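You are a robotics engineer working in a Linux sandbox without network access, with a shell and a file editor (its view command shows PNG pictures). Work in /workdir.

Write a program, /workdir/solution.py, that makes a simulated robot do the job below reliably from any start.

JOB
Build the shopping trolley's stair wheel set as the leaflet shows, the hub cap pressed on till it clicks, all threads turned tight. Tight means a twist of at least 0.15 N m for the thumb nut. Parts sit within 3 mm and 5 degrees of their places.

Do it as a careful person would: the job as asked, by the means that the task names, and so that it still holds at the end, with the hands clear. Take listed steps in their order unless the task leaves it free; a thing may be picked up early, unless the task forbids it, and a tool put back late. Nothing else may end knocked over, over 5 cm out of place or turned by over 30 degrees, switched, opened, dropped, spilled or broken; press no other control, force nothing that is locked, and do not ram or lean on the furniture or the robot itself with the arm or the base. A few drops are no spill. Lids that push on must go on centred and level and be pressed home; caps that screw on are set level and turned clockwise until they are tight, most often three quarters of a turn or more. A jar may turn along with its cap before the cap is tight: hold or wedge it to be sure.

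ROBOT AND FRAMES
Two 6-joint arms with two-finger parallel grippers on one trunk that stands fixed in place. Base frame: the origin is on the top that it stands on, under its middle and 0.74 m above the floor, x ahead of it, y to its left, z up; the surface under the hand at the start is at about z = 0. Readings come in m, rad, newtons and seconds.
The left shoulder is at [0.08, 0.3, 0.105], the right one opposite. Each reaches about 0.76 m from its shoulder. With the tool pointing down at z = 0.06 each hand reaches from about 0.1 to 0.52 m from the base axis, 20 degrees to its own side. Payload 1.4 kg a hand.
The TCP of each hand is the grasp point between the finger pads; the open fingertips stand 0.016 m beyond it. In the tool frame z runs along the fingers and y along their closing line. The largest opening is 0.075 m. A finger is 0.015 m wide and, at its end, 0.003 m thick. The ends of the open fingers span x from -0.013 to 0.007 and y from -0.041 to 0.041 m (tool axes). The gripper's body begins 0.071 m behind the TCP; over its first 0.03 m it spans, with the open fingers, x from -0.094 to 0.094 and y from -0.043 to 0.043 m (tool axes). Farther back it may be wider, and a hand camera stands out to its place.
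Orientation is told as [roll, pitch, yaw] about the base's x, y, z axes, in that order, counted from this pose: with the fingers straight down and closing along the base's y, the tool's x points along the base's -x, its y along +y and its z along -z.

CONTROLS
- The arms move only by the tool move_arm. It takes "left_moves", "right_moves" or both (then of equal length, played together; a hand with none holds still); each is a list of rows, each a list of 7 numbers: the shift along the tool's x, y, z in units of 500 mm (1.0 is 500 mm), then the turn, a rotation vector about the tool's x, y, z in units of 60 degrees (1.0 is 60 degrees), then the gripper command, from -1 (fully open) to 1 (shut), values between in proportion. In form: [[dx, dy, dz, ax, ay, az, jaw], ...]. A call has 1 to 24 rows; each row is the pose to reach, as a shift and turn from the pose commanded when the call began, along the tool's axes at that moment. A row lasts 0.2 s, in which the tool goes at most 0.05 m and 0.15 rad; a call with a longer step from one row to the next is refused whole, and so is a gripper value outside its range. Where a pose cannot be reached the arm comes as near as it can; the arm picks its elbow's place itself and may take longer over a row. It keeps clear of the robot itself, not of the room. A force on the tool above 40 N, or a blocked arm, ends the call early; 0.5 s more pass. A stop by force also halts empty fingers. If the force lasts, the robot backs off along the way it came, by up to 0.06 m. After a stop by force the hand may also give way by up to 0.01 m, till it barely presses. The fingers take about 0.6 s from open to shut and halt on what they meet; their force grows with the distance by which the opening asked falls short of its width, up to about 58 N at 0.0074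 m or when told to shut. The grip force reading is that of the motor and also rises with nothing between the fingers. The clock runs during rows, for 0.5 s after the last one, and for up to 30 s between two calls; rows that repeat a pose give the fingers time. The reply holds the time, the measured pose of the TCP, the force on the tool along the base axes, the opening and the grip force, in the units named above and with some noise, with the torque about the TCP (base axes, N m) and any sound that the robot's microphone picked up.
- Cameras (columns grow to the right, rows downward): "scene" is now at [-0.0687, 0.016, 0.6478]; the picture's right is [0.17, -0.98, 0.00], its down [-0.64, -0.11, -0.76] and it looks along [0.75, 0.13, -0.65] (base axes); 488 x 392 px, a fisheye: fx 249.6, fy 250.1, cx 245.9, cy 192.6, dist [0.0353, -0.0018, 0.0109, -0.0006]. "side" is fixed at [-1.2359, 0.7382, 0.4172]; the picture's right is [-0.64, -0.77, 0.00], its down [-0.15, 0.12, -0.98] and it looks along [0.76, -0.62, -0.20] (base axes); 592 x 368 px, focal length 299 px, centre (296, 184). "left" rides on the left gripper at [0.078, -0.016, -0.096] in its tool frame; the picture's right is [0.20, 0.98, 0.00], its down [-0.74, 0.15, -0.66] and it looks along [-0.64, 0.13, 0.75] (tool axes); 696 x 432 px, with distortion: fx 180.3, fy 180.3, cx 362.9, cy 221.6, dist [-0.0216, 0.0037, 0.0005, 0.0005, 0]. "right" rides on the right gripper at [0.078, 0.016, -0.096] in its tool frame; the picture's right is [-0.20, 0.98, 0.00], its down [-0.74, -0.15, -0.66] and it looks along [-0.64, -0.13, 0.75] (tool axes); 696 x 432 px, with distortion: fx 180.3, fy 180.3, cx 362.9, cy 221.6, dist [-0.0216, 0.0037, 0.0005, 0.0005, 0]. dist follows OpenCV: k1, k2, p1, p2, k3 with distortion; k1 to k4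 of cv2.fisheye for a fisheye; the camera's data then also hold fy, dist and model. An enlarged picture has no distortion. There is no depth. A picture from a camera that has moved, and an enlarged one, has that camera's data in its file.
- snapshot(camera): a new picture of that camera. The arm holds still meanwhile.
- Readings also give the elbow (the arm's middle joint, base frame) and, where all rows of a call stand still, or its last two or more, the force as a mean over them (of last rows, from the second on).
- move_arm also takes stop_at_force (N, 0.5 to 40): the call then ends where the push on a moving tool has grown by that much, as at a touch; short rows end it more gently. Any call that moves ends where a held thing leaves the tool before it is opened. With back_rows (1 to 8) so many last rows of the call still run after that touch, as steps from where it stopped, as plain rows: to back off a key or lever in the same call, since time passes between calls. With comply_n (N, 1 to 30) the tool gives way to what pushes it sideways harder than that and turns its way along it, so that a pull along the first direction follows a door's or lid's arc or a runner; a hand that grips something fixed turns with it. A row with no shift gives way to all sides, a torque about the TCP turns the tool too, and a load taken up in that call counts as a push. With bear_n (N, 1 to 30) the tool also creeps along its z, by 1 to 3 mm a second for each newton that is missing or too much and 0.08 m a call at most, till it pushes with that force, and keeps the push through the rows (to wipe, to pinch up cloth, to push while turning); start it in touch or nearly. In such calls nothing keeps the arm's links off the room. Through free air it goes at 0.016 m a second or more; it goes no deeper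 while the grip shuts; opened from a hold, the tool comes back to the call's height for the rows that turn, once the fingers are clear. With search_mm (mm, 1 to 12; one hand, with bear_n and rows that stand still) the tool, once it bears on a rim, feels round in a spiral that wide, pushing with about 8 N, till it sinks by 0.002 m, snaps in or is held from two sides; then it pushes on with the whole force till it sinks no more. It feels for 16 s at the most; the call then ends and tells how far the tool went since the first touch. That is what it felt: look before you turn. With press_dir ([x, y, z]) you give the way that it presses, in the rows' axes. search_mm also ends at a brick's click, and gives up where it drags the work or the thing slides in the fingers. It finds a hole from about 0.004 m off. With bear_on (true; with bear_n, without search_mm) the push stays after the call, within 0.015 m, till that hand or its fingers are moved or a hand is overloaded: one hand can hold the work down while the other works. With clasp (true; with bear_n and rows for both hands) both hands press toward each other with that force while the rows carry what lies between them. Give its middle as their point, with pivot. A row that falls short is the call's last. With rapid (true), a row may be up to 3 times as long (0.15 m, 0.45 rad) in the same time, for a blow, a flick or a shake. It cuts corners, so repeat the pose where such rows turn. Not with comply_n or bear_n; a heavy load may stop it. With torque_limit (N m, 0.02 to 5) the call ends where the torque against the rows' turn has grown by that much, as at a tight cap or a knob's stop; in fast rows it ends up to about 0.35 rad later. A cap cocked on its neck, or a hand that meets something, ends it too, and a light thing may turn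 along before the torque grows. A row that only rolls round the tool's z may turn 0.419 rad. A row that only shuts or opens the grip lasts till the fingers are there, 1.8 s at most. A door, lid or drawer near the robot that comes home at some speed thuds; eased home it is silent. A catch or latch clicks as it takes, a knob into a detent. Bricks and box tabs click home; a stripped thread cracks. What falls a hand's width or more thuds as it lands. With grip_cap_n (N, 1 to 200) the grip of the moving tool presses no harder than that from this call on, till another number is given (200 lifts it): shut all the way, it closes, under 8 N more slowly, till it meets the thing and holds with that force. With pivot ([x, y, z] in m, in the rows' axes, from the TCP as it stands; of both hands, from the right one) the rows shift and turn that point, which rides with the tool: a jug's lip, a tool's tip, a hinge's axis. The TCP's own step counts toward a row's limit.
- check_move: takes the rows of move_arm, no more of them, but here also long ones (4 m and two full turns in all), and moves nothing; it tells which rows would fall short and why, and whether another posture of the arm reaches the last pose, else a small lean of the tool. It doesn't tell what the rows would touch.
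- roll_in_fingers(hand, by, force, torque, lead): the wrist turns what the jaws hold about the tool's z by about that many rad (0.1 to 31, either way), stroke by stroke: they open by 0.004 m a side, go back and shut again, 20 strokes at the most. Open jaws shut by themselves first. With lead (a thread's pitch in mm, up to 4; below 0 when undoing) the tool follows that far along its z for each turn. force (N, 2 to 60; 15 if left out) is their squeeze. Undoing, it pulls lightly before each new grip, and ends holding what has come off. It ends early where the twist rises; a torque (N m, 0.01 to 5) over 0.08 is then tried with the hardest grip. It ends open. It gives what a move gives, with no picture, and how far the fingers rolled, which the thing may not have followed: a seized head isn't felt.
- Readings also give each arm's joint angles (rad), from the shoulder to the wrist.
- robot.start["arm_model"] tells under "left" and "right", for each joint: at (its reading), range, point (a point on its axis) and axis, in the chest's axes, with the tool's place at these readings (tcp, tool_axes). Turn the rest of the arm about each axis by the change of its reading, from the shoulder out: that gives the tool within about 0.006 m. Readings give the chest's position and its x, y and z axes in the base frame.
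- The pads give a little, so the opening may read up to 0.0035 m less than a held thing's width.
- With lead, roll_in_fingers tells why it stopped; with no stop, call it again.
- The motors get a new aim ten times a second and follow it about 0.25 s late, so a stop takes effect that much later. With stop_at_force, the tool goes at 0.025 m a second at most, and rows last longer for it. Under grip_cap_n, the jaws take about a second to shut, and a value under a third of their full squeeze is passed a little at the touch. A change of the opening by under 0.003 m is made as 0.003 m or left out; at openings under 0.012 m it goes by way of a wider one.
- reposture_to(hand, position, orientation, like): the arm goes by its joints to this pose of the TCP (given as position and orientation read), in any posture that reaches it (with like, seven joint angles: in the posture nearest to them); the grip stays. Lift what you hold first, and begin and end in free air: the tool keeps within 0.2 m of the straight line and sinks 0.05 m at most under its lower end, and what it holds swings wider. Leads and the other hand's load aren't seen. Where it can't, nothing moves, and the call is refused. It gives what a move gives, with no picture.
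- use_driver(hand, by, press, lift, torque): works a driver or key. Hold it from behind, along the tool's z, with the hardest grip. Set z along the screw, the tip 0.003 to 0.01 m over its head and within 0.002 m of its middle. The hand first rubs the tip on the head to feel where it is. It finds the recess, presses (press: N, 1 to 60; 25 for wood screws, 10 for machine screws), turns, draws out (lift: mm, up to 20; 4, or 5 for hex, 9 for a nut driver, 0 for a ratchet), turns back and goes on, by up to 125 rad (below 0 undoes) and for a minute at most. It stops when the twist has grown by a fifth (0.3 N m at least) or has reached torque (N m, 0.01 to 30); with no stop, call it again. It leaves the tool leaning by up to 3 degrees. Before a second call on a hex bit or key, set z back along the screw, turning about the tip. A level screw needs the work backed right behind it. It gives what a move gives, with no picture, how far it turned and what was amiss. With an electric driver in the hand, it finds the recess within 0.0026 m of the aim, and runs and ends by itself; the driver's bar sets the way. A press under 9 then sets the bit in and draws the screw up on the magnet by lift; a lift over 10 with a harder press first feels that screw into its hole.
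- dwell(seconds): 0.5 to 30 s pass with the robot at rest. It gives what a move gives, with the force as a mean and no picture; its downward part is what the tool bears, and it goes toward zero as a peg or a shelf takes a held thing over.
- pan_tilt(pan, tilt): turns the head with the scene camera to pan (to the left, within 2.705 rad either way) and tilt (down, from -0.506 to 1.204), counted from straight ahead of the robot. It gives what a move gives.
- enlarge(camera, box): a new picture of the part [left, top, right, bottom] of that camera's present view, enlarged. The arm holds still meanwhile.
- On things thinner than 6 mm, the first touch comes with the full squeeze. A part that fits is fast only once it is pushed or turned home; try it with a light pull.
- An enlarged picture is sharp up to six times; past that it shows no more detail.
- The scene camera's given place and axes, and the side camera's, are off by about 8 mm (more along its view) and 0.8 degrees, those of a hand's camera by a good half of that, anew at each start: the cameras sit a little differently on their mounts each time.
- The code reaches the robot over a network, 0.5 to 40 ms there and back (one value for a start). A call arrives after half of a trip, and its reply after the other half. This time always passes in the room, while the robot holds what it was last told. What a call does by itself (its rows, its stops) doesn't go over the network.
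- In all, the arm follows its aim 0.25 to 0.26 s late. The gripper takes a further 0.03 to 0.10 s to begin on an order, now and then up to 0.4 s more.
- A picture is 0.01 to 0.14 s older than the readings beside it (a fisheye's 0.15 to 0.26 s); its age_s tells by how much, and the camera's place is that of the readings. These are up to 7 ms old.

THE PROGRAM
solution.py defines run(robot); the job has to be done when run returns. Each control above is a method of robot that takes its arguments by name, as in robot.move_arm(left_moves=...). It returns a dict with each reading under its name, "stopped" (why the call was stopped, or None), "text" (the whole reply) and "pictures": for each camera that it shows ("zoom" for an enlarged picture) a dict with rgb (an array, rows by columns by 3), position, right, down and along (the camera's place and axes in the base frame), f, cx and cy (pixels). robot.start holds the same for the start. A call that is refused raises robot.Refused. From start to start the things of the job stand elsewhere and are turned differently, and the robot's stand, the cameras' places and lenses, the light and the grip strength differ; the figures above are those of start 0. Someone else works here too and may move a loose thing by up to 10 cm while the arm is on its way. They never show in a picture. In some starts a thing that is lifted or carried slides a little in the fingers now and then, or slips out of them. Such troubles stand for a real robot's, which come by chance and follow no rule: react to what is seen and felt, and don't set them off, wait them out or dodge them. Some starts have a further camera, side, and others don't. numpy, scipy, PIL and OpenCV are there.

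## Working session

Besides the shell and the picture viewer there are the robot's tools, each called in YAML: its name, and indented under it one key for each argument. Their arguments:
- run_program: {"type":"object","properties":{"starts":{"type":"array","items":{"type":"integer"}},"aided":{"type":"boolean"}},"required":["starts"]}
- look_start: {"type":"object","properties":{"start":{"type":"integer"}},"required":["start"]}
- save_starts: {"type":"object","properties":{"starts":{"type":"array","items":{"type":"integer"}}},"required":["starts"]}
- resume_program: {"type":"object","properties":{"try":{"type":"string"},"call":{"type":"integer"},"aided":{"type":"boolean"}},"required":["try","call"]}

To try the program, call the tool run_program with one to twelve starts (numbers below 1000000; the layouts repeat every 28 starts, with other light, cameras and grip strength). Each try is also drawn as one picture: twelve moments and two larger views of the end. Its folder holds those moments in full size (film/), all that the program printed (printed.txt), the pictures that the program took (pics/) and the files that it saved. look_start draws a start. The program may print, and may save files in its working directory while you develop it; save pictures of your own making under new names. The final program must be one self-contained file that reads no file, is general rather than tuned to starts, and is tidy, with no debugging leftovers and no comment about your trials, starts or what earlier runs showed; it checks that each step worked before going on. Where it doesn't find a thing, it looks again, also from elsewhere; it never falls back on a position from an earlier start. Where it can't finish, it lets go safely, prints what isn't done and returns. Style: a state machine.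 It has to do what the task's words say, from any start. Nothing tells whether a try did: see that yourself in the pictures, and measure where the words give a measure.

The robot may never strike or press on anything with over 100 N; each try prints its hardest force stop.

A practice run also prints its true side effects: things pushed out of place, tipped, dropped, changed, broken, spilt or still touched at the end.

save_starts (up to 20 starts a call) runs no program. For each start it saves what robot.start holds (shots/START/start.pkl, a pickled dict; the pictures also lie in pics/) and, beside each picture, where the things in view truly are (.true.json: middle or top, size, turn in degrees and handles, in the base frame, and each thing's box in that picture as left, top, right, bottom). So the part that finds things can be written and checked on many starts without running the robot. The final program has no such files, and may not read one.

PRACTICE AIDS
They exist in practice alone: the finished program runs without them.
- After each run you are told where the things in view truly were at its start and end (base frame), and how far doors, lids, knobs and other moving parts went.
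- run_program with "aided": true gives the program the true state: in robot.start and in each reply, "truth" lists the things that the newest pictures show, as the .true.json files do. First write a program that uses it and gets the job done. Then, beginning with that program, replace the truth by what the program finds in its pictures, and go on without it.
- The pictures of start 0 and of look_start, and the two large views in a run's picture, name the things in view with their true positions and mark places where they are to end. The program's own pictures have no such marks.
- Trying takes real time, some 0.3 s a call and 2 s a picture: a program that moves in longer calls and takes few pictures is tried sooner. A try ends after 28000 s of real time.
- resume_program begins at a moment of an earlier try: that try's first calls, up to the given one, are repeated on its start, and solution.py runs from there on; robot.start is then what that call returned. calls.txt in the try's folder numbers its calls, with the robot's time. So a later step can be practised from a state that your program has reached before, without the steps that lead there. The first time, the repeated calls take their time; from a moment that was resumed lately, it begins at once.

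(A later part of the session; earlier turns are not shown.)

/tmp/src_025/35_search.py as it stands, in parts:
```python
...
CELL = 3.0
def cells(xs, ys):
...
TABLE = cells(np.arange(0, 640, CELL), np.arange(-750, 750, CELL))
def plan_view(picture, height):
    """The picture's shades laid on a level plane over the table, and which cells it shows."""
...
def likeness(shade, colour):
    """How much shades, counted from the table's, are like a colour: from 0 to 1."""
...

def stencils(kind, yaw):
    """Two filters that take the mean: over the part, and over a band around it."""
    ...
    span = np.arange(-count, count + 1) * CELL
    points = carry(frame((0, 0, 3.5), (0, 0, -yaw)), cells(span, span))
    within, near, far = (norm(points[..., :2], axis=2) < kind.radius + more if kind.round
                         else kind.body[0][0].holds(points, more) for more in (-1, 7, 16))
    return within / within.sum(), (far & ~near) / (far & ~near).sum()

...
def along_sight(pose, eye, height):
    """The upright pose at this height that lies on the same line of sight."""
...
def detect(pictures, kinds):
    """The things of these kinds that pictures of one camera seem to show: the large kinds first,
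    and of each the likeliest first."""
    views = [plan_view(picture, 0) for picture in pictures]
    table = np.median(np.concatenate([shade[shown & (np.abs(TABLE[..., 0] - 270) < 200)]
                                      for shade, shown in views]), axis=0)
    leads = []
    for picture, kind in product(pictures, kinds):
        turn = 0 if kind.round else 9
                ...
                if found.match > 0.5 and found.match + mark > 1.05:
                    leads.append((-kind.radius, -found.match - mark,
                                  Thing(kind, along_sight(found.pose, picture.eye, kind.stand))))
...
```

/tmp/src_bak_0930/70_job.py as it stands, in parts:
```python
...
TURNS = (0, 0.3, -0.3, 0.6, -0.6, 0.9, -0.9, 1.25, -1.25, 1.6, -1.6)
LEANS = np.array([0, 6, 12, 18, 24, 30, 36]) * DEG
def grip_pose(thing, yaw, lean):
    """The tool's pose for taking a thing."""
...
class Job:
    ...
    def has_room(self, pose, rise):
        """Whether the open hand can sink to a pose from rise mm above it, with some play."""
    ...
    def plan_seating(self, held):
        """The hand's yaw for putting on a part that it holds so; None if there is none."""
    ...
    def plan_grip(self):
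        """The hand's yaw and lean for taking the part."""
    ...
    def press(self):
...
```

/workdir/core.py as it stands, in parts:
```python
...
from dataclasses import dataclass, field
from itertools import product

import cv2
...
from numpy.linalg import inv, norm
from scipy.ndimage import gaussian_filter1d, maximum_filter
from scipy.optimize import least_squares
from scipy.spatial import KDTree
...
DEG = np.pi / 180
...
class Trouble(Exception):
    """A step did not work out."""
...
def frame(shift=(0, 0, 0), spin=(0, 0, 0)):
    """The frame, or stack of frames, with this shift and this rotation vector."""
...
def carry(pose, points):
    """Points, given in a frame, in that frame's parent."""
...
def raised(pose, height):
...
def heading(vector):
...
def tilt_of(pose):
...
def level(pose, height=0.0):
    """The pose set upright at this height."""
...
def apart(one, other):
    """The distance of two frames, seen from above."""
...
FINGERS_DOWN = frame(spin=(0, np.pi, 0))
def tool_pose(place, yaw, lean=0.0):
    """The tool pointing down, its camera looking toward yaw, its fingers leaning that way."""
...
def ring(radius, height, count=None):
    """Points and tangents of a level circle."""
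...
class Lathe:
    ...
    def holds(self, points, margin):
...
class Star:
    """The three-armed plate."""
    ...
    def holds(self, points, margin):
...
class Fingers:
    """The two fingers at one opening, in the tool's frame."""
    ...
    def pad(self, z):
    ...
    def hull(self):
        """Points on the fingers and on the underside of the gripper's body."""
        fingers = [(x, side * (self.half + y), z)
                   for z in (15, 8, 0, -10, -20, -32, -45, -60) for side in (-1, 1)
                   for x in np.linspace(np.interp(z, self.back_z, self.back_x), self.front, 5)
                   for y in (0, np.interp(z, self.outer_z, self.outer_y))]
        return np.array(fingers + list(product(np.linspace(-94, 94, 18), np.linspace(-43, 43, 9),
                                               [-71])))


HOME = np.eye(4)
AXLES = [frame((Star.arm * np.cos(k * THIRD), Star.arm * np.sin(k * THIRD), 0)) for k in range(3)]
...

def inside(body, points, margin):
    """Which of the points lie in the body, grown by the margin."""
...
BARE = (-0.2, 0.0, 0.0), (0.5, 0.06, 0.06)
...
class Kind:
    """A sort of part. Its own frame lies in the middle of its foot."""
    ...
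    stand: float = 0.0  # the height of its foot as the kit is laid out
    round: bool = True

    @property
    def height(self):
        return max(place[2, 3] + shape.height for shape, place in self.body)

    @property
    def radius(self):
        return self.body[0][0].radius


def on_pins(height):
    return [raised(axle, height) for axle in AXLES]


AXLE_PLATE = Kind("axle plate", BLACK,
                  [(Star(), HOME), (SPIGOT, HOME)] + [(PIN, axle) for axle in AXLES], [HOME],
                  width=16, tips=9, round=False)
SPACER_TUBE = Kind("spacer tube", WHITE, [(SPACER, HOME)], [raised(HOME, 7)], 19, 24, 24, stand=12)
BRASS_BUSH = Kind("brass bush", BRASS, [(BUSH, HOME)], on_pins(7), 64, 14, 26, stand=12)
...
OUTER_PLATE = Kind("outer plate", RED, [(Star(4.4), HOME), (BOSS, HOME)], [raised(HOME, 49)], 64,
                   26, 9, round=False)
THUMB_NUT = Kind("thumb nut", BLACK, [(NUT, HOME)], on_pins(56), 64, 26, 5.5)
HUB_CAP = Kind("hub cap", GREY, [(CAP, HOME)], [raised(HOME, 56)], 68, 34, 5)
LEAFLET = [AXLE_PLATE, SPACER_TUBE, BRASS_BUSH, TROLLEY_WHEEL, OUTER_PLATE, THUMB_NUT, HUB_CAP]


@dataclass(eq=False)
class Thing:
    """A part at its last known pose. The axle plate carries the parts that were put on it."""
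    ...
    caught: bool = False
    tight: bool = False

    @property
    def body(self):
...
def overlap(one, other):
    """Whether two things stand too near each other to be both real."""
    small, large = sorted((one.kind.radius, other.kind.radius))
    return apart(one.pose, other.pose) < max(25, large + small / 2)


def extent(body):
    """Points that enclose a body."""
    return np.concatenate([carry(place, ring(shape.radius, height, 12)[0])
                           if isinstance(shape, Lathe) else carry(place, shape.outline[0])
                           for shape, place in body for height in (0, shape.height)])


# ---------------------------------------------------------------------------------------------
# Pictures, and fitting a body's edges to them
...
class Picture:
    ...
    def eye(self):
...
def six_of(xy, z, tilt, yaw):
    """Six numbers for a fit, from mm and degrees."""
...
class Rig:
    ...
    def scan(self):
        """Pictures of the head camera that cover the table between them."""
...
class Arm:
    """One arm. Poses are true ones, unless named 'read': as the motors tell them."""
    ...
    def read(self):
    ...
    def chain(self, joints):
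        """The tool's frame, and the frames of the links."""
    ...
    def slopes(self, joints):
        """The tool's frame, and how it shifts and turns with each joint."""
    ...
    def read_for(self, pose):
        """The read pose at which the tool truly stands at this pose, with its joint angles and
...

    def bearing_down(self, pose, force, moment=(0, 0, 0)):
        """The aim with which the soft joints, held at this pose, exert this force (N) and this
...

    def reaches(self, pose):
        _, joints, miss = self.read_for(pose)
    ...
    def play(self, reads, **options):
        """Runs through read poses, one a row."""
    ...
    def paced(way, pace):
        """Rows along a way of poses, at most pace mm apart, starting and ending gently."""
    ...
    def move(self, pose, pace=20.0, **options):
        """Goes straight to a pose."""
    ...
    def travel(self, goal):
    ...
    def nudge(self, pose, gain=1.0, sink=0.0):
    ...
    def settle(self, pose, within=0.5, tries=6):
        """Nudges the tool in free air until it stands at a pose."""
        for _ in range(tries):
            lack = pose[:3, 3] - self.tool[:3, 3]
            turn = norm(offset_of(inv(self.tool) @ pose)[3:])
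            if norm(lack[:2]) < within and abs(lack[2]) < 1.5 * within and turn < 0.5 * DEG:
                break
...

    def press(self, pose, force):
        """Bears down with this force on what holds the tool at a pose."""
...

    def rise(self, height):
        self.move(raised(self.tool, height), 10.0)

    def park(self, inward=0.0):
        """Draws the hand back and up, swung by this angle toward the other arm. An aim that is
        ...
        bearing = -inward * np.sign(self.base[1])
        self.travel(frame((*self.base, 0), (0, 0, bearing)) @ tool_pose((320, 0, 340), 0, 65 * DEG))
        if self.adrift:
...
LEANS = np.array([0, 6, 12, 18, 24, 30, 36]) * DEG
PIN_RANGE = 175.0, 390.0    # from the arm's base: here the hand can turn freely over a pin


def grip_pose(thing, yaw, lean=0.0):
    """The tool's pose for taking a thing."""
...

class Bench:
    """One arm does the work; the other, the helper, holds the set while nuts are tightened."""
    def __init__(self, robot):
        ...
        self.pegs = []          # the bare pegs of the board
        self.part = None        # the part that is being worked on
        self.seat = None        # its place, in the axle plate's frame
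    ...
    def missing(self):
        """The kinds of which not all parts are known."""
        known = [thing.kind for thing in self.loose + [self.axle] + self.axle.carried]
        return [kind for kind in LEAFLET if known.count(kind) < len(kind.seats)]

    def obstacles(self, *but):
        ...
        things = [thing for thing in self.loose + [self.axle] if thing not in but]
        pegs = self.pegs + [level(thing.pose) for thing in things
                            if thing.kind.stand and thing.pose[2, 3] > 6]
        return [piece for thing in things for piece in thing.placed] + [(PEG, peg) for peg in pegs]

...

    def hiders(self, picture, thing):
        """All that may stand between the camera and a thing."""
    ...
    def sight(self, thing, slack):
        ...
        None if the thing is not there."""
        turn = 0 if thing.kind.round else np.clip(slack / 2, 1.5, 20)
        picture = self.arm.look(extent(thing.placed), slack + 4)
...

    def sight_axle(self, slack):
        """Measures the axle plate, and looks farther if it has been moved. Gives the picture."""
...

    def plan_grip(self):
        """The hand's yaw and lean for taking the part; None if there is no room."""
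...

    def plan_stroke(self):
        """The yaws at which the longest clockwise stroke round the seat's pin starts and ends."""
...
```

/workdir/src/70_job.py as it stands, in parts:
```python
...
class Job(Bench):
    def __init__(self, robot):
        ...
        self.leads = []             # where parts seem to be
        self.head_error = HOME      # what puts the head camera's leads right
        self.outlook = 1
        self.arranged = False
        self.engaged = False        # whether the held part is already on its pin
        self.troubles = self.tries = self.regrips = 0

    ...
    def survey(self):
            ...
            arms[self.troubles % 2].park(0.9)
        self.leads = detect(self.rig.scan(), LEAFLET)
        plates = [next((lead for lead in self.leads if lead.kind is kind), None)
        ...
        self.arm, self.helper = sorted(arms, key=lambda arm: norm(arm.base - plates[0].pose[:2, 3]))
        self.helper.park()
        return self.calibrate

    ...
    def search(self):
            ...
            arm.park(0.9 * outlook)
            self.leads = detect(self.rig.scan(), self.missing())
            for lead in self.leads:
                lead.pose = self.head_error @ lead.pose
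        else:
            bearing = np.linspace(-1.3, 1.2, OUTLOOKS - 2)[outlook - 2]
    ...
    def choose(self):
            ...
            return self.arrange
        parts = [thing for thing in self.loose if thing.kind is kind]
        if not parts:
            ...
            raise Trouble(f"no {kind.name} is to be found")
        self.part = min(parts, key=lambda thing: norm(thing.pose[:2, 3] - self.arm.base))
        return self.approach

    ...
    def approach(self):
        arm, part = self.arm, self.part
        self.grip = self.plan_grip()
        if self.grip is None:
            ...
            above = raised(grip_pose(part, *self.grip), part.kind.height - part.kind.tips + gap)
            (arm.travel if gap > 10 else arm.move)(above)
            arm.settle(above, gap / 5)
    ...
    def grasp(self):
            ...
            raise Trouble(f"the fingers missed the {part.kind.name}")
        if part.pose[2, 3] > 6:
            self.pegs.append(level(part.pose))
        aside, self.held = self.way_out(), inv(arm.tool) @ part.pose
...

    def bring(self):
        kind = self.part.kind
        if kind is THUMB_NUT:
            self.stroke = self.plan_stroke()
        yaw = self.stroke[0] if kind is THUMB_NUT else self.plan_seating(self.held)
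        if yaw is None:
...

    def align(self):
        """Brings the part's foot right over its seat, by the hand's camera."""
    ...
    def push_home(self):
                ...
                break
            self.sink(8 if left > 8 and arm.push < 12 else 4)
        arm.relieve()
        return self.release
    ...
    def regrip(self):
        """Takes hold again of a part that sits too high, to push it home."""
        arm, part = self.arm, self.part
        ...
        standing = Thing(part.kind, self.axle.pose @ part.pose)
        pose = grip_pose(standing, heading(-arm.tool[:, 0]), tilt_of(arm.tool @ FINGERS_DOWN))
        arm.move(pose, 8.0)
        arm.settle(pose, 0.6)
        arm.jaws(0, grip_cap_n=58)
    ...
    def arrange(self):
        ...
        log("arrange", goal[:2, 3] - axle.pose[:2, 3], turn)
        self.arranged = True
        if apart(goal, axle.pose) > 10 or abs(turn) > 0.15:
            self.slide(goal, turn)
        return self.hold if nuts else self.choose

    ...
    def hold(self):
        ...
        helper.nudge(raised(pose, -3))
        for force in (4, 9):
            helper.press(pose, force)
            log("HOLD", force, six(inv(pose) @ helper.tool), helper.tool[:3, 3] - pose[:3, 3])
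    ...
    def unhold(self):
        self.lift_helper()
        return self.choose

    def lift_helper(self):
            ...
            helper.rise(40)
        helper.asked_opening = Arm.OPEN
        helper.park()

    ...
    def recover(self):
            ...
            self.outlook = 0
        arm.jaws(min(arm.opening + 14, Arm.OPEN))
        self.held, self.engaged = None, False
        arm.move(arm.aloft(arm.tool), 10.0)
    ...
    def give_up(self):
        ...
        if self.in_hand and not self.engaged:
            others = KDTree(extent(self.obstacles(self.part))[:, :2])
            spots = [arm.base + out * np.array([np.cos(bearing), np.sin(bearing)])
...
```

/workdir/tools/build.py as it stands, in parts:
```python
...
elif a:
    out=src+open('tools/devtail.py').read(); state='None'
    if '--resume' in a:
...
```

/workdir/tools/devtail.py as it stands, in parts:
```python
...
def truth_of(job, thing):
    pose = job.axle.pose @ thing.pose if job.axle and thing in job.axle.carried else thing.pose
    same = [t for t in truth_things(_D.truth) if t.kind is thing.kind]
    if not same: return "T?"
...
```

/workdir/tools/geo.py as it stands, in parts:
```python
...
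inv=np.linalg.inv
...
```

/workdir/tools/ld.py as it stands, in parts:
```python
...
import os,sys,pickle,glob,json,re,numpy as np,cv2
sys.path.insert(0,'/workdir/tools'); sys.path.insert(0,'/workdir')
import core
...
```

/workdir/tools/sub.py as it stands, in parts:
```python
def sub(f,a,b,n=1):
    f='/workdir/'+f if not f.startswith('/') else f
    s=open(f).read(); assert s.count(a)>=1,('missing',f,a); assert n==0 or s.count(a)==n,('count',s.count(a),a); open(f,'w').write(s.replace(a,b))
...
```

```bash
cd /workdir; rm -rf /tmp/src_027; cp -r src /tmp/src_027
cat > /tmp/e1.py <<'E'
import sys; sys.path.insert(0,'/workdir/tools')
from sub import sub,cut
H,S,T,V,D,A,B,J=['src/'+n+'.py' for n in '10_head 20_shapes 25_things 30_vision 35_search 40_arm 60_bench 70_job'.split()]
sub(H,"from itertools import product\n","from itertools import islice, product\n")
sub(H,"from scipy.ndimage import gaussian_filter1d, maximum_filter\n","from scipy.ndimage import distance_transform_edt, gaussian_filter1d, maximum_filter, median_filter\n")
cut(S,"        fingers = [(x, side * (self.half + y), z)","HOME = np.eye(4)",'''        fingers = [(x, side * (self.half + y), z)
                   for z in np.arange(self.tip, -61, -5) for side in (-1, 1)
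                   for x in np.linspace(np.interp(z, self.back_z, self.back_x), self.front, 8)
                   for y in np.linspace(0, np.interp(z, self.outer_z, self.outer_y), 4)]
        return np.array(fingers + list(product(np.linspace(-94, 94, 24), np.linspace(-43, 43, 11),
                                               [-71])))


''')
sub(S,'''def inside(body, points, margin):''','''def extent(body):
    """Points that enclose a body."""
    return np.concatenate([carry(place, ring(shape.radius, height, 12)[0] if isinstance(shape, Lathe)
                                 else shape.outline[0] + (0, 0, height))
                           for shape, place in body for height in (0, shape.height)])


def inside(body, points, margin):''')
s=open('/workdir/'+T).read(); s=s[:s.index('def extent(body)')]; open('/workdir/'+T,'w').write(s)
cut(T,"    round: bool = True\n","def on_pins",'''    round: bool = True
    standing: "Kind" = None     # for a tube that lies on its side: what it is when it stands

    def __post_init__(self):
        self.lies = self.standing is not None
        self.standing = self.standing or self
        self.height = extent(self.body)[:, 2].max()
        self.radius = norm(extent(self.body[:1])[:, :2], axis=1).max()


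def fallen(kind):
    """A tube that lies along the x axis of its frame, its foot toward -x."""
    place = frame((-kind.height / 2, 0, kind.radius), (0, np.pi / 2, 0))
    return Kind(f"fallen {kind.name}", kind.colour, placed(kind.body, place), kind.seats,
                width=kind.width, round=False, standing=kind)


''')
sub(T,"OUTER_PLATE, THUMB_NUT, HUB_CAP]\n","OUTER_PLATE, THUMB_NUT, HUB_CAP]\nFALLEN_SPACER, FALLEN_BUSH = fallen(SPACER_TUBE), fallen(BRASS_BUSH)\n")
sub(T,"    tight: bool = False\n","    tight: bool = False\n    laid: bool = False      # whether a fallen tube has been laid ready for standing it up\n")
sub(T,'''    @property
    def placed(self):
        return placed(self.body, self.pose)
''','''    @property
    def placed(self):
        return placed(self.body, self.pose)

    @property
    def on_peg(self):
        return self.kind.stand > 0 and self.pose[2, 3] > 6
''')
sub(T,"    small, large = sorted((one.kind.radius, other.kind.radius))\n","    small, large = sorted(Star.waist if thing.kind is OUTER_PLATE else thing.kind.radius\n                          for thing in (one, other))\n")
# search
sub(D,'''    points = carry(frame((0, 0, 3.5), (0, 0, -yaw)), cells(span, span))
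    within, near, far = (norm(points[..., :2], axis=2) < kind.radius + more if kind.round
                         else kind.body[0][0].holds(points, more) for more in (-1, 7, 16))
''','''    points = carry(frame((0, 0, bulk(kind) / 2), (0, 0, -yaw)), cells(span, span))
    filled = (norm(points[..., :2], axis=2) < kind.radius - 1 if kind.round
              else binary_closing(inside(kind.body[:1], points, 0), iterations=3))
    within, near, far = (distance_transform_edt(~filled) * CELL <= more for more in (0, 8, 17))
''')
sub(D,'''def stencils(kind, yaw):''','''def bulk(kind):
    """The height of a part's main piece."""
    return extent(kind.body[:1])[:, 2].max()


def stencils(kind, yaw):''')
E
python3 /tmp/e1.py; grep -n "stencils" -A12 src/35_search.py | head -40
```

```text
34:def stencils(kind, yaw):
35-    """Two filters that take the mean: over the part, and over a band around it."""
36-    count = int(kind.radius / CELL) + 7
37-    span = np.arange(-count, count + 1) * CELL
38-    points = carry(frame((0, 0, bulk(kind) / 2), (0, 0, -yaw)), cells(span, span))
39-    filled = (norm(points[..., :2], axis=2) < kind.radius - 1 if kind.round
40-              else binary_closing(inside(kind.body[:1], points, 0), iterations=3))
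41-    within, near, far = (distance_transform_edt(~filled) * CELL <= more for more in (0, 8, 17))
42-    return within / within.sum(), (far & ~near) / (far & ~near).sum()
43-
44-
45-def hunches(picture, kind, table):
46-    """Poses at which the picture shows a patch of this kind's colour and size with bare table
--
51:    answers = np.array([cv2.filter2D(alike, -1, np.subtract(*stencils(kind, yaw))) for yaw in yaws])
52:    ground = cv2.filter2D(bare, -1, stencils(kind, 0)[1]) if not kind.stand else 1.0
53-    marks = answers.max(0) * np.minimum(4 * ground, 1)
54-    peaks = map(tuple, np.argwhere((marks >= maximum_filter(marks, 9)) & (marks > 0.15)))
55-    return [(frame(TABLE[cell] + (0, 0, kind.stand), (0, 0, yaws[answers[(..., *cell)].argmax()])),
56-             marks[cell]) for cell in sorted(peaks, key=lambda cell: -marks[cell])[:12]]
57-
58-
59-def along_sight(pose, eye, height):
60-    """The upright pose at this height that lies on the same line of sight."""
61-    ray = pose[:3, 3] - eye
62-    return level(frame(ray * (height - pose[2, 3]) / ray[2]) @ pose, height)
63-
64-
```

```bash
cd /workdir; cp /tmp/src_027/35_search.py src/; cat > /tmp/e2.py <<'E'
import sys; sys.path.insert(0,'/workdir/tools')
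from sub import sub,cut
H,S,T,V,D,A,B,J=['src/'+n+'.py' for n in '10_head 20_shapes 25_things 30_vision 35_search 40_arm 60_bench 70_job'.split()]
cut(D,"def stencils(kind, yaw):","def along_sight",'''def table_shade(pictures):
    views = [plan_view(picture, 0) for picture in pictures]
    return np.median(np.concatenate([shade[shown & (np.abs(TABLE[..., 0] - 270) < 200)]
                                     for shade, shown in views]), axis=0)


def bare_cells(pictures):
    """Which cells of the table some of the pictures shows to be bare."""
    table, views = table_shade(pictures), [plan_view(picture, 0) for picture in pictures]
    bare = [shown & (likeness(shade - table, BARE) > 0.1) for shade, shown in views]
    return median_filter(np.any(bare, axis=0), 3)


def covers(kind, points, margin):
    """Which points, in a part's frame, its outline covers when grown by the margin."""
    x, y = np.abs(points[..., 0]), np.abs(points[..., 1])
    if kind.lies:
        return (x < kind.standing.height / 2 + margin) & (y < kind.width / 2 + margin)
    if kind.round:
        return np.hypot(x, y) < kind.radius + margin
    return kind.body[0][0].holds(points + (0, 0, 3.5), margin)


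def stencils(kind, yaw):
    """Two filters that take the mean: over the part, and over a band around it."""
    count = int(kind.radius / CELL) + 7
    span = np.arange(-count, count + 1) * CELL
    points = carry(frame(spin=(0, 0, -yaw)), cells(span, span))
    within, near, far = (covers(kind, points, margin) for margin in (-1, 7, 16))
    return within / within.sum(), (far & ~near) / (far & ~near).sum()


def hunches(picture, kind, table):
    """Poses at which the picture shows a patch of this kind's colour and size, each with a mark
    from 0 to 1. But for the tubes, which may be on their board, there has to be table round it."""
    height = min(kind.height, kind.body[0][0].height)
    shade, shown = plan_view(picture, kind.stand + 0.6 * height)
    alike, bare = (likeness(shade - table, colour) * shown for colour in (kind.colour, BARE))
    yaws = [0.0] if kind.round else np.arange(15 if kind.lies else 10) * 12 * DEG
    answers = np.array([cv2.filter2D(alike, -1, np.subtract(*stencils(kind, yaw))) for yaw in yaws])
    ground = 1.0 if kind.standing.stand else cv2.filter2D(bare, -1, stencils(kind, 0)[1])
    marks = answers.max(0) * np.minimum(4 * ground, 1)
    peaks = map(tuple, np.argwhere((marks >= maximum_filter(marks, 9)) & (marks > 0.15)))
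    return [(frame(TABLE[cell] + (0, 0, kind.stand), (0, 0, yaws[answers[(..., *cell)].argmax()])),
             marks[cell]) for cell in sorted(peaks, key=lambda cell: -marks[cell])[:12]]


''')
cut(D,"    \"\"\"The things of these kinds","    for picture, kind in product",'''    """The things of these kinds that pictures of one camera seem to show: the large kinds first
    and fallen ones last, and of each the likeliest first."""
    table, leads = table_shade(pictures), []
''')
sub(D,"leads.append((-kind.radius, -found.match - mark,","leads.append((0 if kind.lies else -kind.radius, -found.match - mark,")

# arm
sub(A,'''        for _ in range(tries):
            lack = pose''','''        for _ in range(tries):
            if self.push > 12:
                raise Trouble(f"something is in the {self.hand} hand's way")
            lack = pose''')
cut(A,"    def bearing_down(self","    def reaches(self",'')
cut(A,"    def press(self, pose, force):","    def rise(self",'''    def press(self, force):
        """Adds this force to the push of a tool that is held up. The aim is shifted the way that
        the soft joints give, so that nothing pushes sideways."""
        tool, shifts, _ = self.slopes(self.joints)
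        bent = self.joints - shifts[:, 2] * force / 1000 / self.STIFFNESS
        aim = self.chain(bent)[0] @ inv(tool) @ self.aim
        self.play(self.paced([self.aim, aim], 6.0) + [aim])

''')
sub(A,"    def park(self, inward=0.0):","    def park(self, inward=0.0, height=340.0):")
sub(A,"self.travel(frame((*self.base, 0), (0, 0, bearing)) @ tool_pose((320, 0, 340), 0, 65 * DEG))","self.travel(frame((*self.base, 0), (0, 0, bearing)) @ tool_pose((320, 0, height), 0, 65 * DEG))")

# bench
cut(B,"def grip_pose(thing","class Bench",'''def grip_pose(thing, yaw, lean=0.0, along=0.0):
    """The tool's pose for taking a thing. A fallen tube is taken across, this far along from its
    middle, with the yaw counted from its axis."""
    kind = thing.kind
    if kind.lies:
        pinch = carry(thing.pose, (along, 0, kind.width / 2))
        pose = tool_pose(pinch, heading(thing.pose[:, 0]) + yaw, lean) @ frame((-1.5, 0, -9))
        return clear_above(pose, max(0.0, pinch[2] - kind.width / 2))
    half = (kind.height - kind.tips) / 2
    pinch = carry(thing.pose, (0, 0, kind.tips + half * np.cos(lean) + 6.5 * np.sin(lean)))
    return tool_pose(pinch, yaw, lean) @ frame((-0.5, 0, half - Fingers.tip))


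def clear_above(pose, ground):
    """The tool's pose, raised as far as needed to keep the hand off the ground."""
    return raised(pose, max(0.0, ground + 1.6 - carry(pose, Fingers(40).hull())[:, 2].min()))


''')
sub(B,"PIN_RANGE =","STEEP_GRIP = 0.0, -40 * DEG, 13.0   # from this grip a fallen tube can be turned upright\nPIN_RANGE =")
sub(B,"        self.part = None        #","        self.bare = False       # which cells of the table were seen to be bare\n        self.head_error = HOME  # what puts the head camera's findings right\n        self.part = None        #")
sub(B,'''        known = [thing.kind for thing in self.loose + [self.axle] + self.axle.carried]
        return [kind for kind in LEAFLET if known.count(kind) < len(kind.seats)]
''','''        known = [thing.kind.standing for thing in self.loose + [self.axle] + self.axle.carried]
        return [kind for kind in LEAFLET + [FALLEN_SPACER, FALLEN_BUSH]
                if known.count(kind.standing) < len(kind.seats)]
''')
sub(B,'''        pegs = self.pegs + [level(thing.pose) for thing in things
                            if thing.kind.stand and thing.pose[2, 3] > 6]
''','''        pegs = self.pegs + [level(thing.pose) for thing in things if thing.on_peg]
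''')
sub(B,'''    def hiders(self, picture, thing):''','''    def scan(self, kinds):
        """Where the head camera seems to see things of these kinds."""
        pictures = self.rig.scan()
        self.bare = self.bare | bare_cells(pictures)
        return [Thing(lead.kind, self.head_error @ lead.pose) for lead in detect(pictures, kinds)]

    def hiders(self, picture, thing):''')
cut(B,"        turn = 0 if thing.kind.round else np.clip(slack / 2","    def sight_axle",'''        kind = thing.kind
        turn = 0 if kind.round else np.clip(slack / 2, 8 if kind.lies else 1.5, 20)
        picture = self.arm.look(extent(thing.placed), slack + 4)
        hiders = self.hiders(picture, thing)
        sag = max(0.0, norm(picture.tool[:2, 3] - self.arm.base) - 380) / 30
        spread = six_of(slack + sag, 0.4 + sag, 0.3 + sag / 5, turn + 0.01)
        if kind.lies:   # on the table, on the peg board or aslant between them
            spread[[2, 4]] = 5, 8 * DEG
        body = thing.body if slack > 10 else thing.firm_body
        fits = [fit([picture], body, along_sight(thing.pose, picture.eye, stand)
                    if kind.standing.stand else level(thing.pose), spread, six_of(slack, 0, 0, turn),
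                    hiders=hiders) for stand in {kind.standing.stand, 0}]
        found = max(fits, key=lambda one: one.match + 0.005 * one.pose[2, 3] * kind.round)
        if found.match < (0.65 if kind.lies else 0.55) or found.count < 15:
            return None
        thing.pose = found.pose
        return picture

''')
cut(B,"    def plan_grip(self):","    def plan_stroke",'''    def grips_with_room(self):
        """The ways to take the part, the best first: arguments for grip_pose."""
        part, bearing = self.part, self.arm.bearing(self.part.pose)
        if part.kind.lies:
            ahead = np.pi * (np.cos(heading(part.pose[:, 0]) - bearing) < 0)
            ways = [(1.0, STEEP_GRIP)] * part.laid + [
                (margin, (ahead + flip, lean * DEG, along)) for margin, lean, along, flip
                in product((1, -2), (0, 15, -15, 28), (0, 12, -12), (0, np.pi))]
        else:
            ways = [(3.0, (bearing + turn, lean)) for lean, turn in product(LEANS, TURNS)]
        for margin, grip in ways:
            pose = grip_pose(part, *grip)
            if self.has_room(pose, part.kind.width, 35, margin) and (
                    part.kind is not OUTER_PLATE
                    or self.plan_seating(inv(pose) @ part.pose) is not None):
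                yield grip

    def plan_clearing(self, kind, held):
        """A place well in the open for setting down a part that is held so, and the tool's pose
        there. A tube that is laid down has to leave room for the steep grip."""
        arm, hull, options = self.arm, Fingers(kind.width + 18).hull()[::5], []
        clearance = CELL * distance_transform_edt(np.pad(self.bare, 1))
        grip = clear_above(frame(spin=(0, 0, -heading(-inv(held)[:, 0]))) @ inv(held), 0)
        grips = [grip] + [grip_pose(Thing(kind, HOME), *STEEP_GRIP)] * kind.lies
        points = np.concatenate([carry(one, hull) for one in grips] + [extent(kind.body)])
        for out, bearing, turn in product(range(200, 400, 30), np.linspace(-1.5, 1.5, 25),
                                          (-1.7, -1.4, 1.4, 1.7) if kind.lies else TURNS):
            place = frame((*arm.base, 0), (0, 0, bearing)) @ frame((out, 0, 0), (0, 0, turn))
            low = carry(inv(self.head_error) @ place, points[points[:, 2] < 80])
            cell = np.rint((low - TABLE[0, 0])[:, :2] / CELL).astype(int) + 1
            room = clearance[tuple(cell.clip(0, np.array(clearance.shape) - 1).T)]
            options.append((-room.clip(0, 40).mean() - room.min().clip(0, 40), place))
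        for _, place in sorted(options, key=lambda option: option[0]):
            if (all(self.has_room(place @ one, kind.width, 25, 8.0, 0.0) for one in grips)
                    and not inside(self.obstacles(self.part), place[None, :3, 3], kind.radius + 5)):
                log("clearing", six(place), "score", _)
                return place, place @ grip
        raise Trouble(f"there is no room to set the {kind.name} down")

''')

# job
sub(J,"        self.head_error = HOME      # what puts the head camera's leads right\n","")
sub(J,"self.leads = detect(self.rig.scan(), LEAFLET)","self.leads = self.scan(LEAFLET)")
sub(J,"        self.helper.park()\n        return self.calibrate","        self.lift_helper()\n        return self.calibrate")
sub(J,'''            self.leads = detect(self.rig.scan(), self.missing())
            for lead in self.leads:
                lead.pose = self.head_error @ lead.pose
''','''            self.leads = self.scan(self.missing())
''')
sub(J,'''        parts = [thing for thing in self.loose if thing.kind is kind]''','''        parts = [thing for thing in self.loose if thing.kind.standing is kind]''')
sub(J,'''        self.part = min(parts, key=lambda thing: norm(thing.pose[:2, 3] - self.arm.base))
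''','''        self.part = min(parts, key=lambda thing: (not thing.laid, thing.kind.lies,
                                                  norm(thing.pose[:2, 3] - self.arm.base)))
''')
cut(J,"        self.grip = self.plan_grip()","            (arm.travel if gap > 10",'''        grips = list(islice(self.grips_with_room(), 1 if part.laid else 1 + self.troubles))
        if not grips:
            self.arranged = part.kind not in (THUMB_NUT, HUB_CAP)
            raise Trouble(f"there is no room to take the {part.kind.name}")
        self.grip = grips[-1]     # after each trouble another one
        arm.asked_opening = part.kind.width + 18
        for gap, slack in ((20, 15), (5, 4)):
            above = raised(grip_pose(part, *self.grip), part.kind.height - part.kind.tips + gap)
''')
sub(J,"        if part.pose[2, 3] > 6:\n            self.pegs","        if part.on_peg:\n            self.pegs")
sub(J,'''    def bring(self):
        kind = self.part.kind
''','''    def bring(self):
        kind = self.part.kind
        if kind.lies:
            return self.stand_up
''')
sub(J,'''    def align(self):''','''    def stand_up(self):
        """Sets a fallen tube down in the open: upright if the grip is steep enough for that, else
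        lying so that it can be taken with such a grip."""
        part = self.part
        self.righted += 1
        if self.righted > 8:
            print(f"The {part.kind.name} does not stand up.")
            return self.give_up
        if self.grip is STEEP_GRIP:
            self.set_down(part.kind.standing, self.held @ part.kind.body[0][1])
        else:
            self.set_down(part.kind, self.held)
        part.laid = part.kind.lies
        return self.choose

    def set_down(self, kind, held):
        """Puts the part in the fingers on the table, as one of this kind that is held so."""
        arm, part = self.arm, self.part
        place, pose = self.plan_clearing(kind, held)
        arm.travel(raised(pose, 15))
        arm.settle(raised(pose, 5), 1.0)
        free = max(arm.push, 0)
        for height in (2, 0) if kind.lies else (2, 0, -2, -4):
            if arm.push < free + 3:
                arm.nudge(raised(pose, height))
        log("set down", six(inv(place) @ arm.tool @ held), "push", arm.push)
        part.kind, part.pose = kind, place
        arm.jaws(kind.width + 18)
        self.held = None
        arm.rise(45)

    def align(self):''')
sub(J,"self.troubles = self.tries = self.regrips = 0","self.troubles = self.tries = self.regrips = self.righted = 0")
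sub(J,'''            self.sink(8 if left > 8 and arm.push < 12 else 4)
''','''            if snaps and left < 2.5 and arm.push > 3:
                arm.press(4)
            else:
                self.sink(8 if left > 8 and arm.push < 12 else 4)
''')
sub(J,'''        pose = grip_pose(standing, heading(-arm.tool[:, 0]), tilt_of(arm.tool @ FINGERS_DOWN))
        arm.move(pose, 8.0)
''','''        pose = grip_pose(standing, heading(-arm.tool[:, 0]))
        arm.move(raised(pose, 30), 8.0)
        arm.move(pose, 8.0)
''')
sub(J,'"""Takes hold again of a part that sits too high, to push it home."""','"""Takes a part that sits too high again, from straight above, to push it home."""')
sub(J,'''        self.arranged = True
        if apart(goal, axle.pose) > 10 or abs(turn) > 0.15:
            self.slide(goal, turn)
''','''        self.arranged = self.troubles > 1   # a slide that fails is tried twice more
        if apart(goal, axle.pose) > 10 or abs(turn) > 0.15:
            self.slide(goal, turn)
        self.arranged = True
''')
sub(J,"        for force in (4, 9):\n            helper.press(pose, force)","        for force in (3, 4):\n            helper.press(force)")
sub(J,"        helper.asked_opening = Arm.OPEN\n        helper.park()","        helper.asked_opening = Arm.OPEN\n        helper.park(height=430)")
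cut(J,"            others = KDTree(extent(self.obstacles(self.part))","        arm.jaws(min(arm.opening + 14, Arm.OPEN))\n        return self.finish",'''            self.set_down(self.part.kind, self.held)
''')
sub('tools/devtail.py',"t.kind is thing.kind]","t.kind is thing.kind.standing]")
E
python3 /tmp/e2.py; python3 tools/build.py; grep -n "head_error" src/70_job.py; python3 - <<'E'
import sys; sys.path.insert(0,'/workdir'); import core
for k in core.LEAFLET+[core.FALLEN_SPACER,core.FALLEN_BUSH]: print(k.name,round(k.height,2),round(k.radius,2))
E
awk '/move_arm/ && / F \[/{s=$0; sub(/.* F \[/,"",s); split(s,a,/[],] */); if(st!~/push_home|enter|catch|wind|tighten|hold|recover|back_off/ && a[3]+0>7) print FILENAME, st, $1, a[3]} /STATE/{st=$4}' runs/027*/dev.txt | head -20
```

```text
89:        self.head_error = frame(np.mean([thing.pose[:3, 3] - guess[:3, 3]
91:        self.leads = [Thing(lead.kind, self.head_error @ lead.pose) for lead in self.leads
94:        log("plates", truth_of(self, axle), truth_of(self, outer), "head", self.head_error[:3, 3])
axle plate 64.0 73.82
spacer tube 42.0 12.0
brass bush 42.0 7.0
wheel 40.0 38.0
outer plate 18.4 73.82
thumb nut 17.0 13.0
hub cap 16.5 17.0
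fallen spacer tube 23.85 24.11
fallen brass bush 13.91 22.11
runs/027_start109/dev.txt arrange [102 7.1
runs/027_start109/dev.txt arrange [103 10.5
runs/027_start109/dev.txt arrange [104 11.8
runs/027_start109/dev.txt arrange [105 13.4
runs/027_start109/dev.txt arrange [106 14.8
runs/027_start109/dev.txt arrange [107 17.6
runs/027_start109/dev.txt arrange [108 14.7
runs/027_start69/dev.txt arrange [103 8.6
runs/027_start69/dev.txt arrange [104 14.1
runs/027_start69/dev.txt arrange [105 18.5
runs/027_start69/dev.txt arrange [106 20.4
runs/027_start69/dev.txt arrange [107 26.1
runs/027_start69/dev.txt arrange [108 27.0
runs/027_start69/dev.txt arrange [109 30.4
```

```bash
cd /workdir; cat tools/tiles.py | head -30; cat > /tmp/t2.py <<'E'
import sys; sys.path.insert(0,'/workdir/tools')
from ld import *
from core import *
import time
for run in ('027_start69','027_start109'):
    j=job(run,'arrange'); arm=j.arm; axle=j.axle
    ft=[f for f in fits(run) if 95<f['call']<104 and f['tool'] is not None][-1]
    yaw=heading(-ft['tool'][:,0]); 
    for dy in (0,.3,-.3,.6,-.6,.9,-.9):
        pose=grip_pose(Thing(AXLE_PLATE,level(ft['pose'],1)),yaw+dy)
        hand=carry(pose,Fingers(34).hull())
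        print(run,dy,[int(inside(placed(axle.body,ft['pose']),hand,m).sum()) for m in (0,1.5,3,5)],end=' | ')
    print()
for h in (400,430,460):
    p=frame((*arm.base,0))@tool_pose((320,0,h),0,65*DEG); print(h,arm.reaches(p),arm.read_for(p)[1])
E
python3 /tmp/t2.py
```

```text
import sys,json,glob; sys.path.insert(0,'/workdir'); sys.path.insert(0,'/workdir/tools')
from core import *
from layouts import layout
KINDS={"axle plate":AXLE_PLATE,"spacer tube":SPACER_TUBE,"brass bush":BRASS_BUSH,"trolley wheel":TROLLEY_WHEEL,"outer plate":OUTER_PLATE,"thumb nut":THUMB_NUT,"hub cap":HUB_CAP}
def tiles(run,n=None):
    out=[]
    for f in sorted(glob.glob(f'{run}/pics/*zoom.png'))[:n]:
        d=json.load(open(f[:-3]+'json')); d['rgb']=cv2.imread(f)[...,::-1]
        if d['rgb'].shape[:2]==(488,488): out.append(Picture(d,camera_frame(d)))
    return out
def truth(start):
    return [Thing(KINDS[t['name']],frame((*t['xy'],t['z'][0]),(0,0,t['yaw']))) for t in layout(start%28) if t['name'] in KINDS]
027_start69 0 [0, 0, 3, 68] | 027_start69 0.3 [0, 0, 1, 67] | 027_start69 -0.3 [0, 0, 0, 64] | 027_start69 0.6 [0, 0, 0, 64] | 027_start69 -0.6 [0, 0, 0, 64] | 027_start69 0.9 [0, 0, 2, 69] | 027_start69 -0.9 [0, 0, 1, 68] | 
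027_start109 0 [0, 0, 1, 67] | 027_start109 0.3 [0, 0, 0, 64] | 027_start109 -0.3 [0, 1, 3, 69] | 027_start109 0.6 [0, 0, 0, 64] | 027_start109 -0.6 [0, 0, 0, 64] | 027_start109 0.9 [0, 1, 3, 69] | 027_start109 -0.9 [0, 0, 0, 66] | 
400 True [-0.  -0.3  1.3  1.   1.6  0. ]
430 True [-0.  -0.2  1.   1.2  1.6  0. ]
460 True [-0.   0.   0.6  1.4  1.6  0. ]
```

```bash
cd /workdir; cat > /tmp/t2.py <<'E'
import sys; sys.path.insert(0,'/workdir/tools')
from ld import *
from core import *
for run in ('027_start69','027_start109'):
    ft=[f for f in fits(run) if 95<f['call']<104 and f['tool'] is not None][-1]
    yaw=heading(-ft['tool'][:,0]); pose=grip_pose(Thing(AXLE_PLATE,level(ft['pose'],1)),yaw)
    print(run,'yaw',yaw,'tcp',pose[:3,3],[carry(inv(pose)@ft['pose']@a,(0,0,64)) for a in AXLES])
E
python3 /tmp/t2.py; W=200 tools/lg.sh 027_start109 98 112 "fit "; cat tools/fing.py | head -30; ls runs/027_start69/film
```

```text
027_start69 yaw 0.11010655345043988 tcp [219.1 331.5  25. ] [array([  3.9,  59.9, -39.1]), array([ 50.7, -32.9, -39.1]), array([-53.1, -27. , -39.1])]
027_start109 yaw -0.36507807961636324 tcp [293.1 169.4  25. ] [array([-54.5,  23.9, -38.9]), array([ 48.7,  35.6, -39. ]), array([  7.2, -59.7, -38.8])]
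[99 129s] mv 10 [290.8 171.5 41.9] F [-0.6, -0.2, 1.1] M [0.01, 0.02, -0.03] w 34.2 0.1 
[100 130s] mv 2 [290.8 172. 39.4] F [-1.0, -0.6, 0.7] M [0.03, 0.04, -0.01] w 34.2 0.1 
[101 131s] mv 3 [291.7 171.6 30.8] F [2.9, -2.7, 3.4] M [0.0, -0.18, 0.01] w 34.2 0.0 
[102 132s] mv 2 [291.4 170.7 30.3] F [0.8, 0.2, 7.1] M [0.0, -0.34, -0.04] w 34.2 0.0 
[103 133s] mv 2 [291.4 170.7 30.1] F [2.2, -0.4, 10.5] M [0.01, -0.55, -0.03] w 34.2 0.1 
[104 134s] mv 2 [291.6 171.6 29.9] F [-1.5, 0.6, 11.8] M [0.0, -0.7, -0.01] w 34.2 0.0 
[105 135s] mv 2 [291.5 171.3 29.6] F [-2.9, 0.6, 13.4] M [-0.04, -0.8, -0.03] w 34.2 0.1 
[106 136s] mv 2 [291.5 171.5 29.5] F [-4.3, 0.7, 14.8] M [-0.06, -1.05, 0.02] w 34.2 0.1 
[107 137s] mv 2 [291.3 171.5 29.6] F [-4.6, 1.5, 17.6] M [-0.06, -1.14, 0.01] w 34.2 0.1 
[108 138s] mv 1 {'grip_cap_n': 30} [292.2 172.3 22.5] F [-1.7, -1.0, 14.7] M [-0.11, -0.82, 0.02] w 14.7 25.8 
[109 140s] mv 5 [294.2 173.2 23.4] F [0.4, -0.2, 1.1] M [-0.09, 0.11, 0.05] w 14.7 26.6 
[110 141s] mv 1 [293.4 172.2 23.7] F [-0.1, 0.3, 1.0] M [-0.05, -0.14, 0.04] w 27.7 0.3 
[111 144s] mv 10 [292.4 173.6 87.8] F [0.2, -0.1, -1.0] M [0.0, -0.04, 0.02] w 27.7 0.2 
[112 144s] arranged T(2,-1,-0.1|z0 y-18)
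[112 144s] STATE choose 
[112 144s] STATE approach spacer tube
from geo import *
pf=dict(x0=7,z0=15,t0=2.4,x1=7,t1=7.65,z1=-12.2,x2=7,t2=19.15,z2=-39.6,xb=-3.8,zb=15,xc=-14.4,zc=3.4,xd=-26,zd=-12.6,xe=-36,ze=-26.6,xn=7,sl=15,ti=0,sf=15)
def fingers(w):
    def m(p,cam):
        E=[]
        for s in(-1,1):
            V=lambda x,t,z:(x,s*(w/2+t),z); inner=s*cam[1]<w/2-6; outer=s*cam[1]>w/2+3
            I=lambda x,z,k='sf':V(x,p['ti']+p[k]*(p['z0']-z)/1000,z)
            E+=[('o1',*seg(V(p['x0'],p['t0']+0.4,p['z0']),V(p['x1'],p['t1'],p['z1']),12),True),('o2',*seg(V(p['x1'],p['t1'],p['z1']),V(p['x2'],p['t2'],p['z2']),16),True),
                ('tip',*seg(V(p['x0'],0.8,p['z0']),V(p['x0'],p['t0']-0.3,p['z0']),3),True),
                ('end',*seg(I(p['x0'],p['z0']),I(p['xb'],p['zb']),6,0.25,0.8),inner and s*cam[1]<0),
                ('f1',*seg(I(p['xb'],p['zb']),I(p['xc'],p['zc']),8,0.15),inner),('f2',*seg(I(p['xc'],p['zc']),I(p['xd'],p['zd']),8),inner),('f3',*seg(I(p['xd'],p['zd']),I(p['xe'],p['ze']),8),inner),
                ('n',*seg(I(p['x0'],p['z0'],'sl'),I(p['xn'],-40,'sl'),16),outer)]
        return E
    return m
00_0s.png
01_63s.png
02_98s.png
03_144s.png
04_203s.png
05_289s.png
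06_444s.png
07_616s.png
08_810s.png
09_948s.png
10_1111s.png
11_1275s.png
```

```bash
cd /workdir; python3 - <<'E'
import sys; sys.path.insert(0,'/workdir/tools')
from sub import sub
sub('src/20_shapes.py',"for x in np.linspace(np.interp(z, self.back_z, self.back_x), self.front, 8)","for x in np.linspace(-3.6 - 1.05 * (self.tip - z), self.front, 9)")
sub('src/20_shapes.py','"""Points on the fingers and on the underside of the gripper\'s body."""','"""Points on the fingers, their hollow backs filled in, and under the gripper\'s body."""')
E
python3 tools/build.py; cat > /tmp/t3.py <<'E'
import sys; sys.path.insert(0,'/workdir/tools')
from ld import *
from core import *
from tiles import tiles
import time
run='027_start61'
P=tiles('runs/'+run); print(len(P))
j=job(run,'search',nth=0)
for k in (8,16):
    t=time.time(); L=detect(P[k:k+8],[FALLEN_BUSH,FALLEN_SPACER]); print('time',time.time()-t)
    for l in L: print(l.kind.name,(j.head_error@l.pose)[:3,3],round(heading(l.pose[:,0])/DEG))
print([ (t.kind.name,t.pose[:2,3]) for t in j.loose],j.pegs[-1][:2,3])
ims=[]
for r in ('027_start61','027_start86','027_start105','027_start59','025_start73','027_start65'):
    P=tiles('runs/'+r); b=bare_cells(P[:8]); ims.append(cv2.resize((b[::-1,::-1]*255).astype(np.uint8),None,fx=1.4,fy=1.4))
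cv2.imwrite('view/m.png',np.vstack([np.hstack(ims[i:i+2]) for i in (0,2,4)]))
E
python3 /tmp/t3.py
```

```text
128
time 8.331522464752197
fallen spacer tube [285.8  22.5   0. ] 4
fallen brass bush [297.1  80.7   0. ] 13
fallen spacer tube [ 372.3 -369.7    0. ] 58
fallen brass bush [297.4 130.9   0. ] 20
fallen spacer tube [485.7 419.3   0. ] 94
fallen brass bush [288.5  77.8   0. ] 12
fallen brass bush [290.6 127.7   0. ] 18
fallen spacer tube [ 281.4 -461.5    0. ] 34
fallen spacer tube [ 277.1 -465.     0. ] 41
fallen spacer tube [ 372.5 -371.     0. ] 59
fallen brass bush [279.1 187.4   0. ] -1
fallen spacer tube [ 540.7 -226.8    0. ] -10
fallen spacer tube [ 325.9 -488.3    0. ] 19
fallen brass bush [274.6 184.8   0. ] 0
fallen spacer tube [607.5 206.8   0. ] 39
fallen spacer tube [ 526.9 -237.5    0. ] -11
fallen spacer tube [528.3 201.7   0. ] 106
fallen spacer tube [ 653.8 -704.1    0. ] -6
fallen spacer tube [ 400.8 -415.3    0. ] 72
fallen spacer tube [ 535.8 -518.9    0. ] -7
fallen brass bush [ 393.4 -275.4    0. ] 55
fallen brass bush [ 304.5 -266.5    0. ] 56
fallen brass bush [ 387.8 -183.     0. ] 56
fallen spacer tube [ 642.6 -514.9    0. ] 140
fallen brass bush [ 294.3 -185.     0. ] 57
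fallen brass bush [ 308.1 -268.4    0. ] 57
time 7.841368198394775
fallen spacer tube [263.  313.1   0. ] 35
fallen spacer tube [263.2 316.1   0. ] 38
fallen spacer tube [ 372.5 -369.8    0. ] 59
fallen spacer tube [629.9 574.9   0. ] 29
fallen brass bush [286.1  78.7   0. ] 13
fallen spacer tube [567.9 531.8   0. ] 121
fallen spacer tube [650.2 588.5   0. ] 33
fallen spacer tube [ 281.3 -461.2    0. ] 35
fallen spacer tube [ 532.5 -247.7    0. ] 80
fallen spacer tube [ 277.4 -465.2    0. ] 41
fallen spacer tube [485.5 418.4   0. ] 95
fallen brass bush [275.   76.4   0. ] 7
fallen spacer tube [ 376.3 -363.4    0. ] 61
fallen spacer tube [527.  127.7   0. ] 97
fallen spacer tube [ 523.1 -246.6    0. ] 76
fallen spacer tube [ 655.7 -704.8    0. ] -7
fallen spacer tube [ 397.8 -417.3    0. ] 76
fallen brass bush [ 393.6 -275.4    0. ] 56
fallen brass bush [ 387.8 -183.1    0. ] 57
fallen spacer tube [ 329.4 -485.7    0. ] 16
fallen brass bush [330.2 321.1   0. ] 32
fallen brass bush [ 317.5 -279.5    0. ] 72
fallen brass bush [299.8 162.3   0. ] 66
fallen brass bush [296.8 159.    0. ] 67
fallen spacer tube [ 643.  -515.1    0. ] 139
fallen brass bush [300.9 161.7   0. ] 66
fallen brass bush [ 294.1 -185.     0. ] 57
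fallen spacer tube [ 281.  -369.5    0. ] -10
fallen brass bush [ 388.8 -184.2    0. ] 58
fallen brass bush [ 304.5 -266.7    0. ] 56Traceback (most recent call last):
  File "/tmp/t3.py", line 12, in <module>
    print([ (t.kind.name,t.pose[:2,3]) for t in j.loose],j.pegs[-1][:2,3])
                                                         ~~~~~~^^^^
IndexError: list index out of range
```

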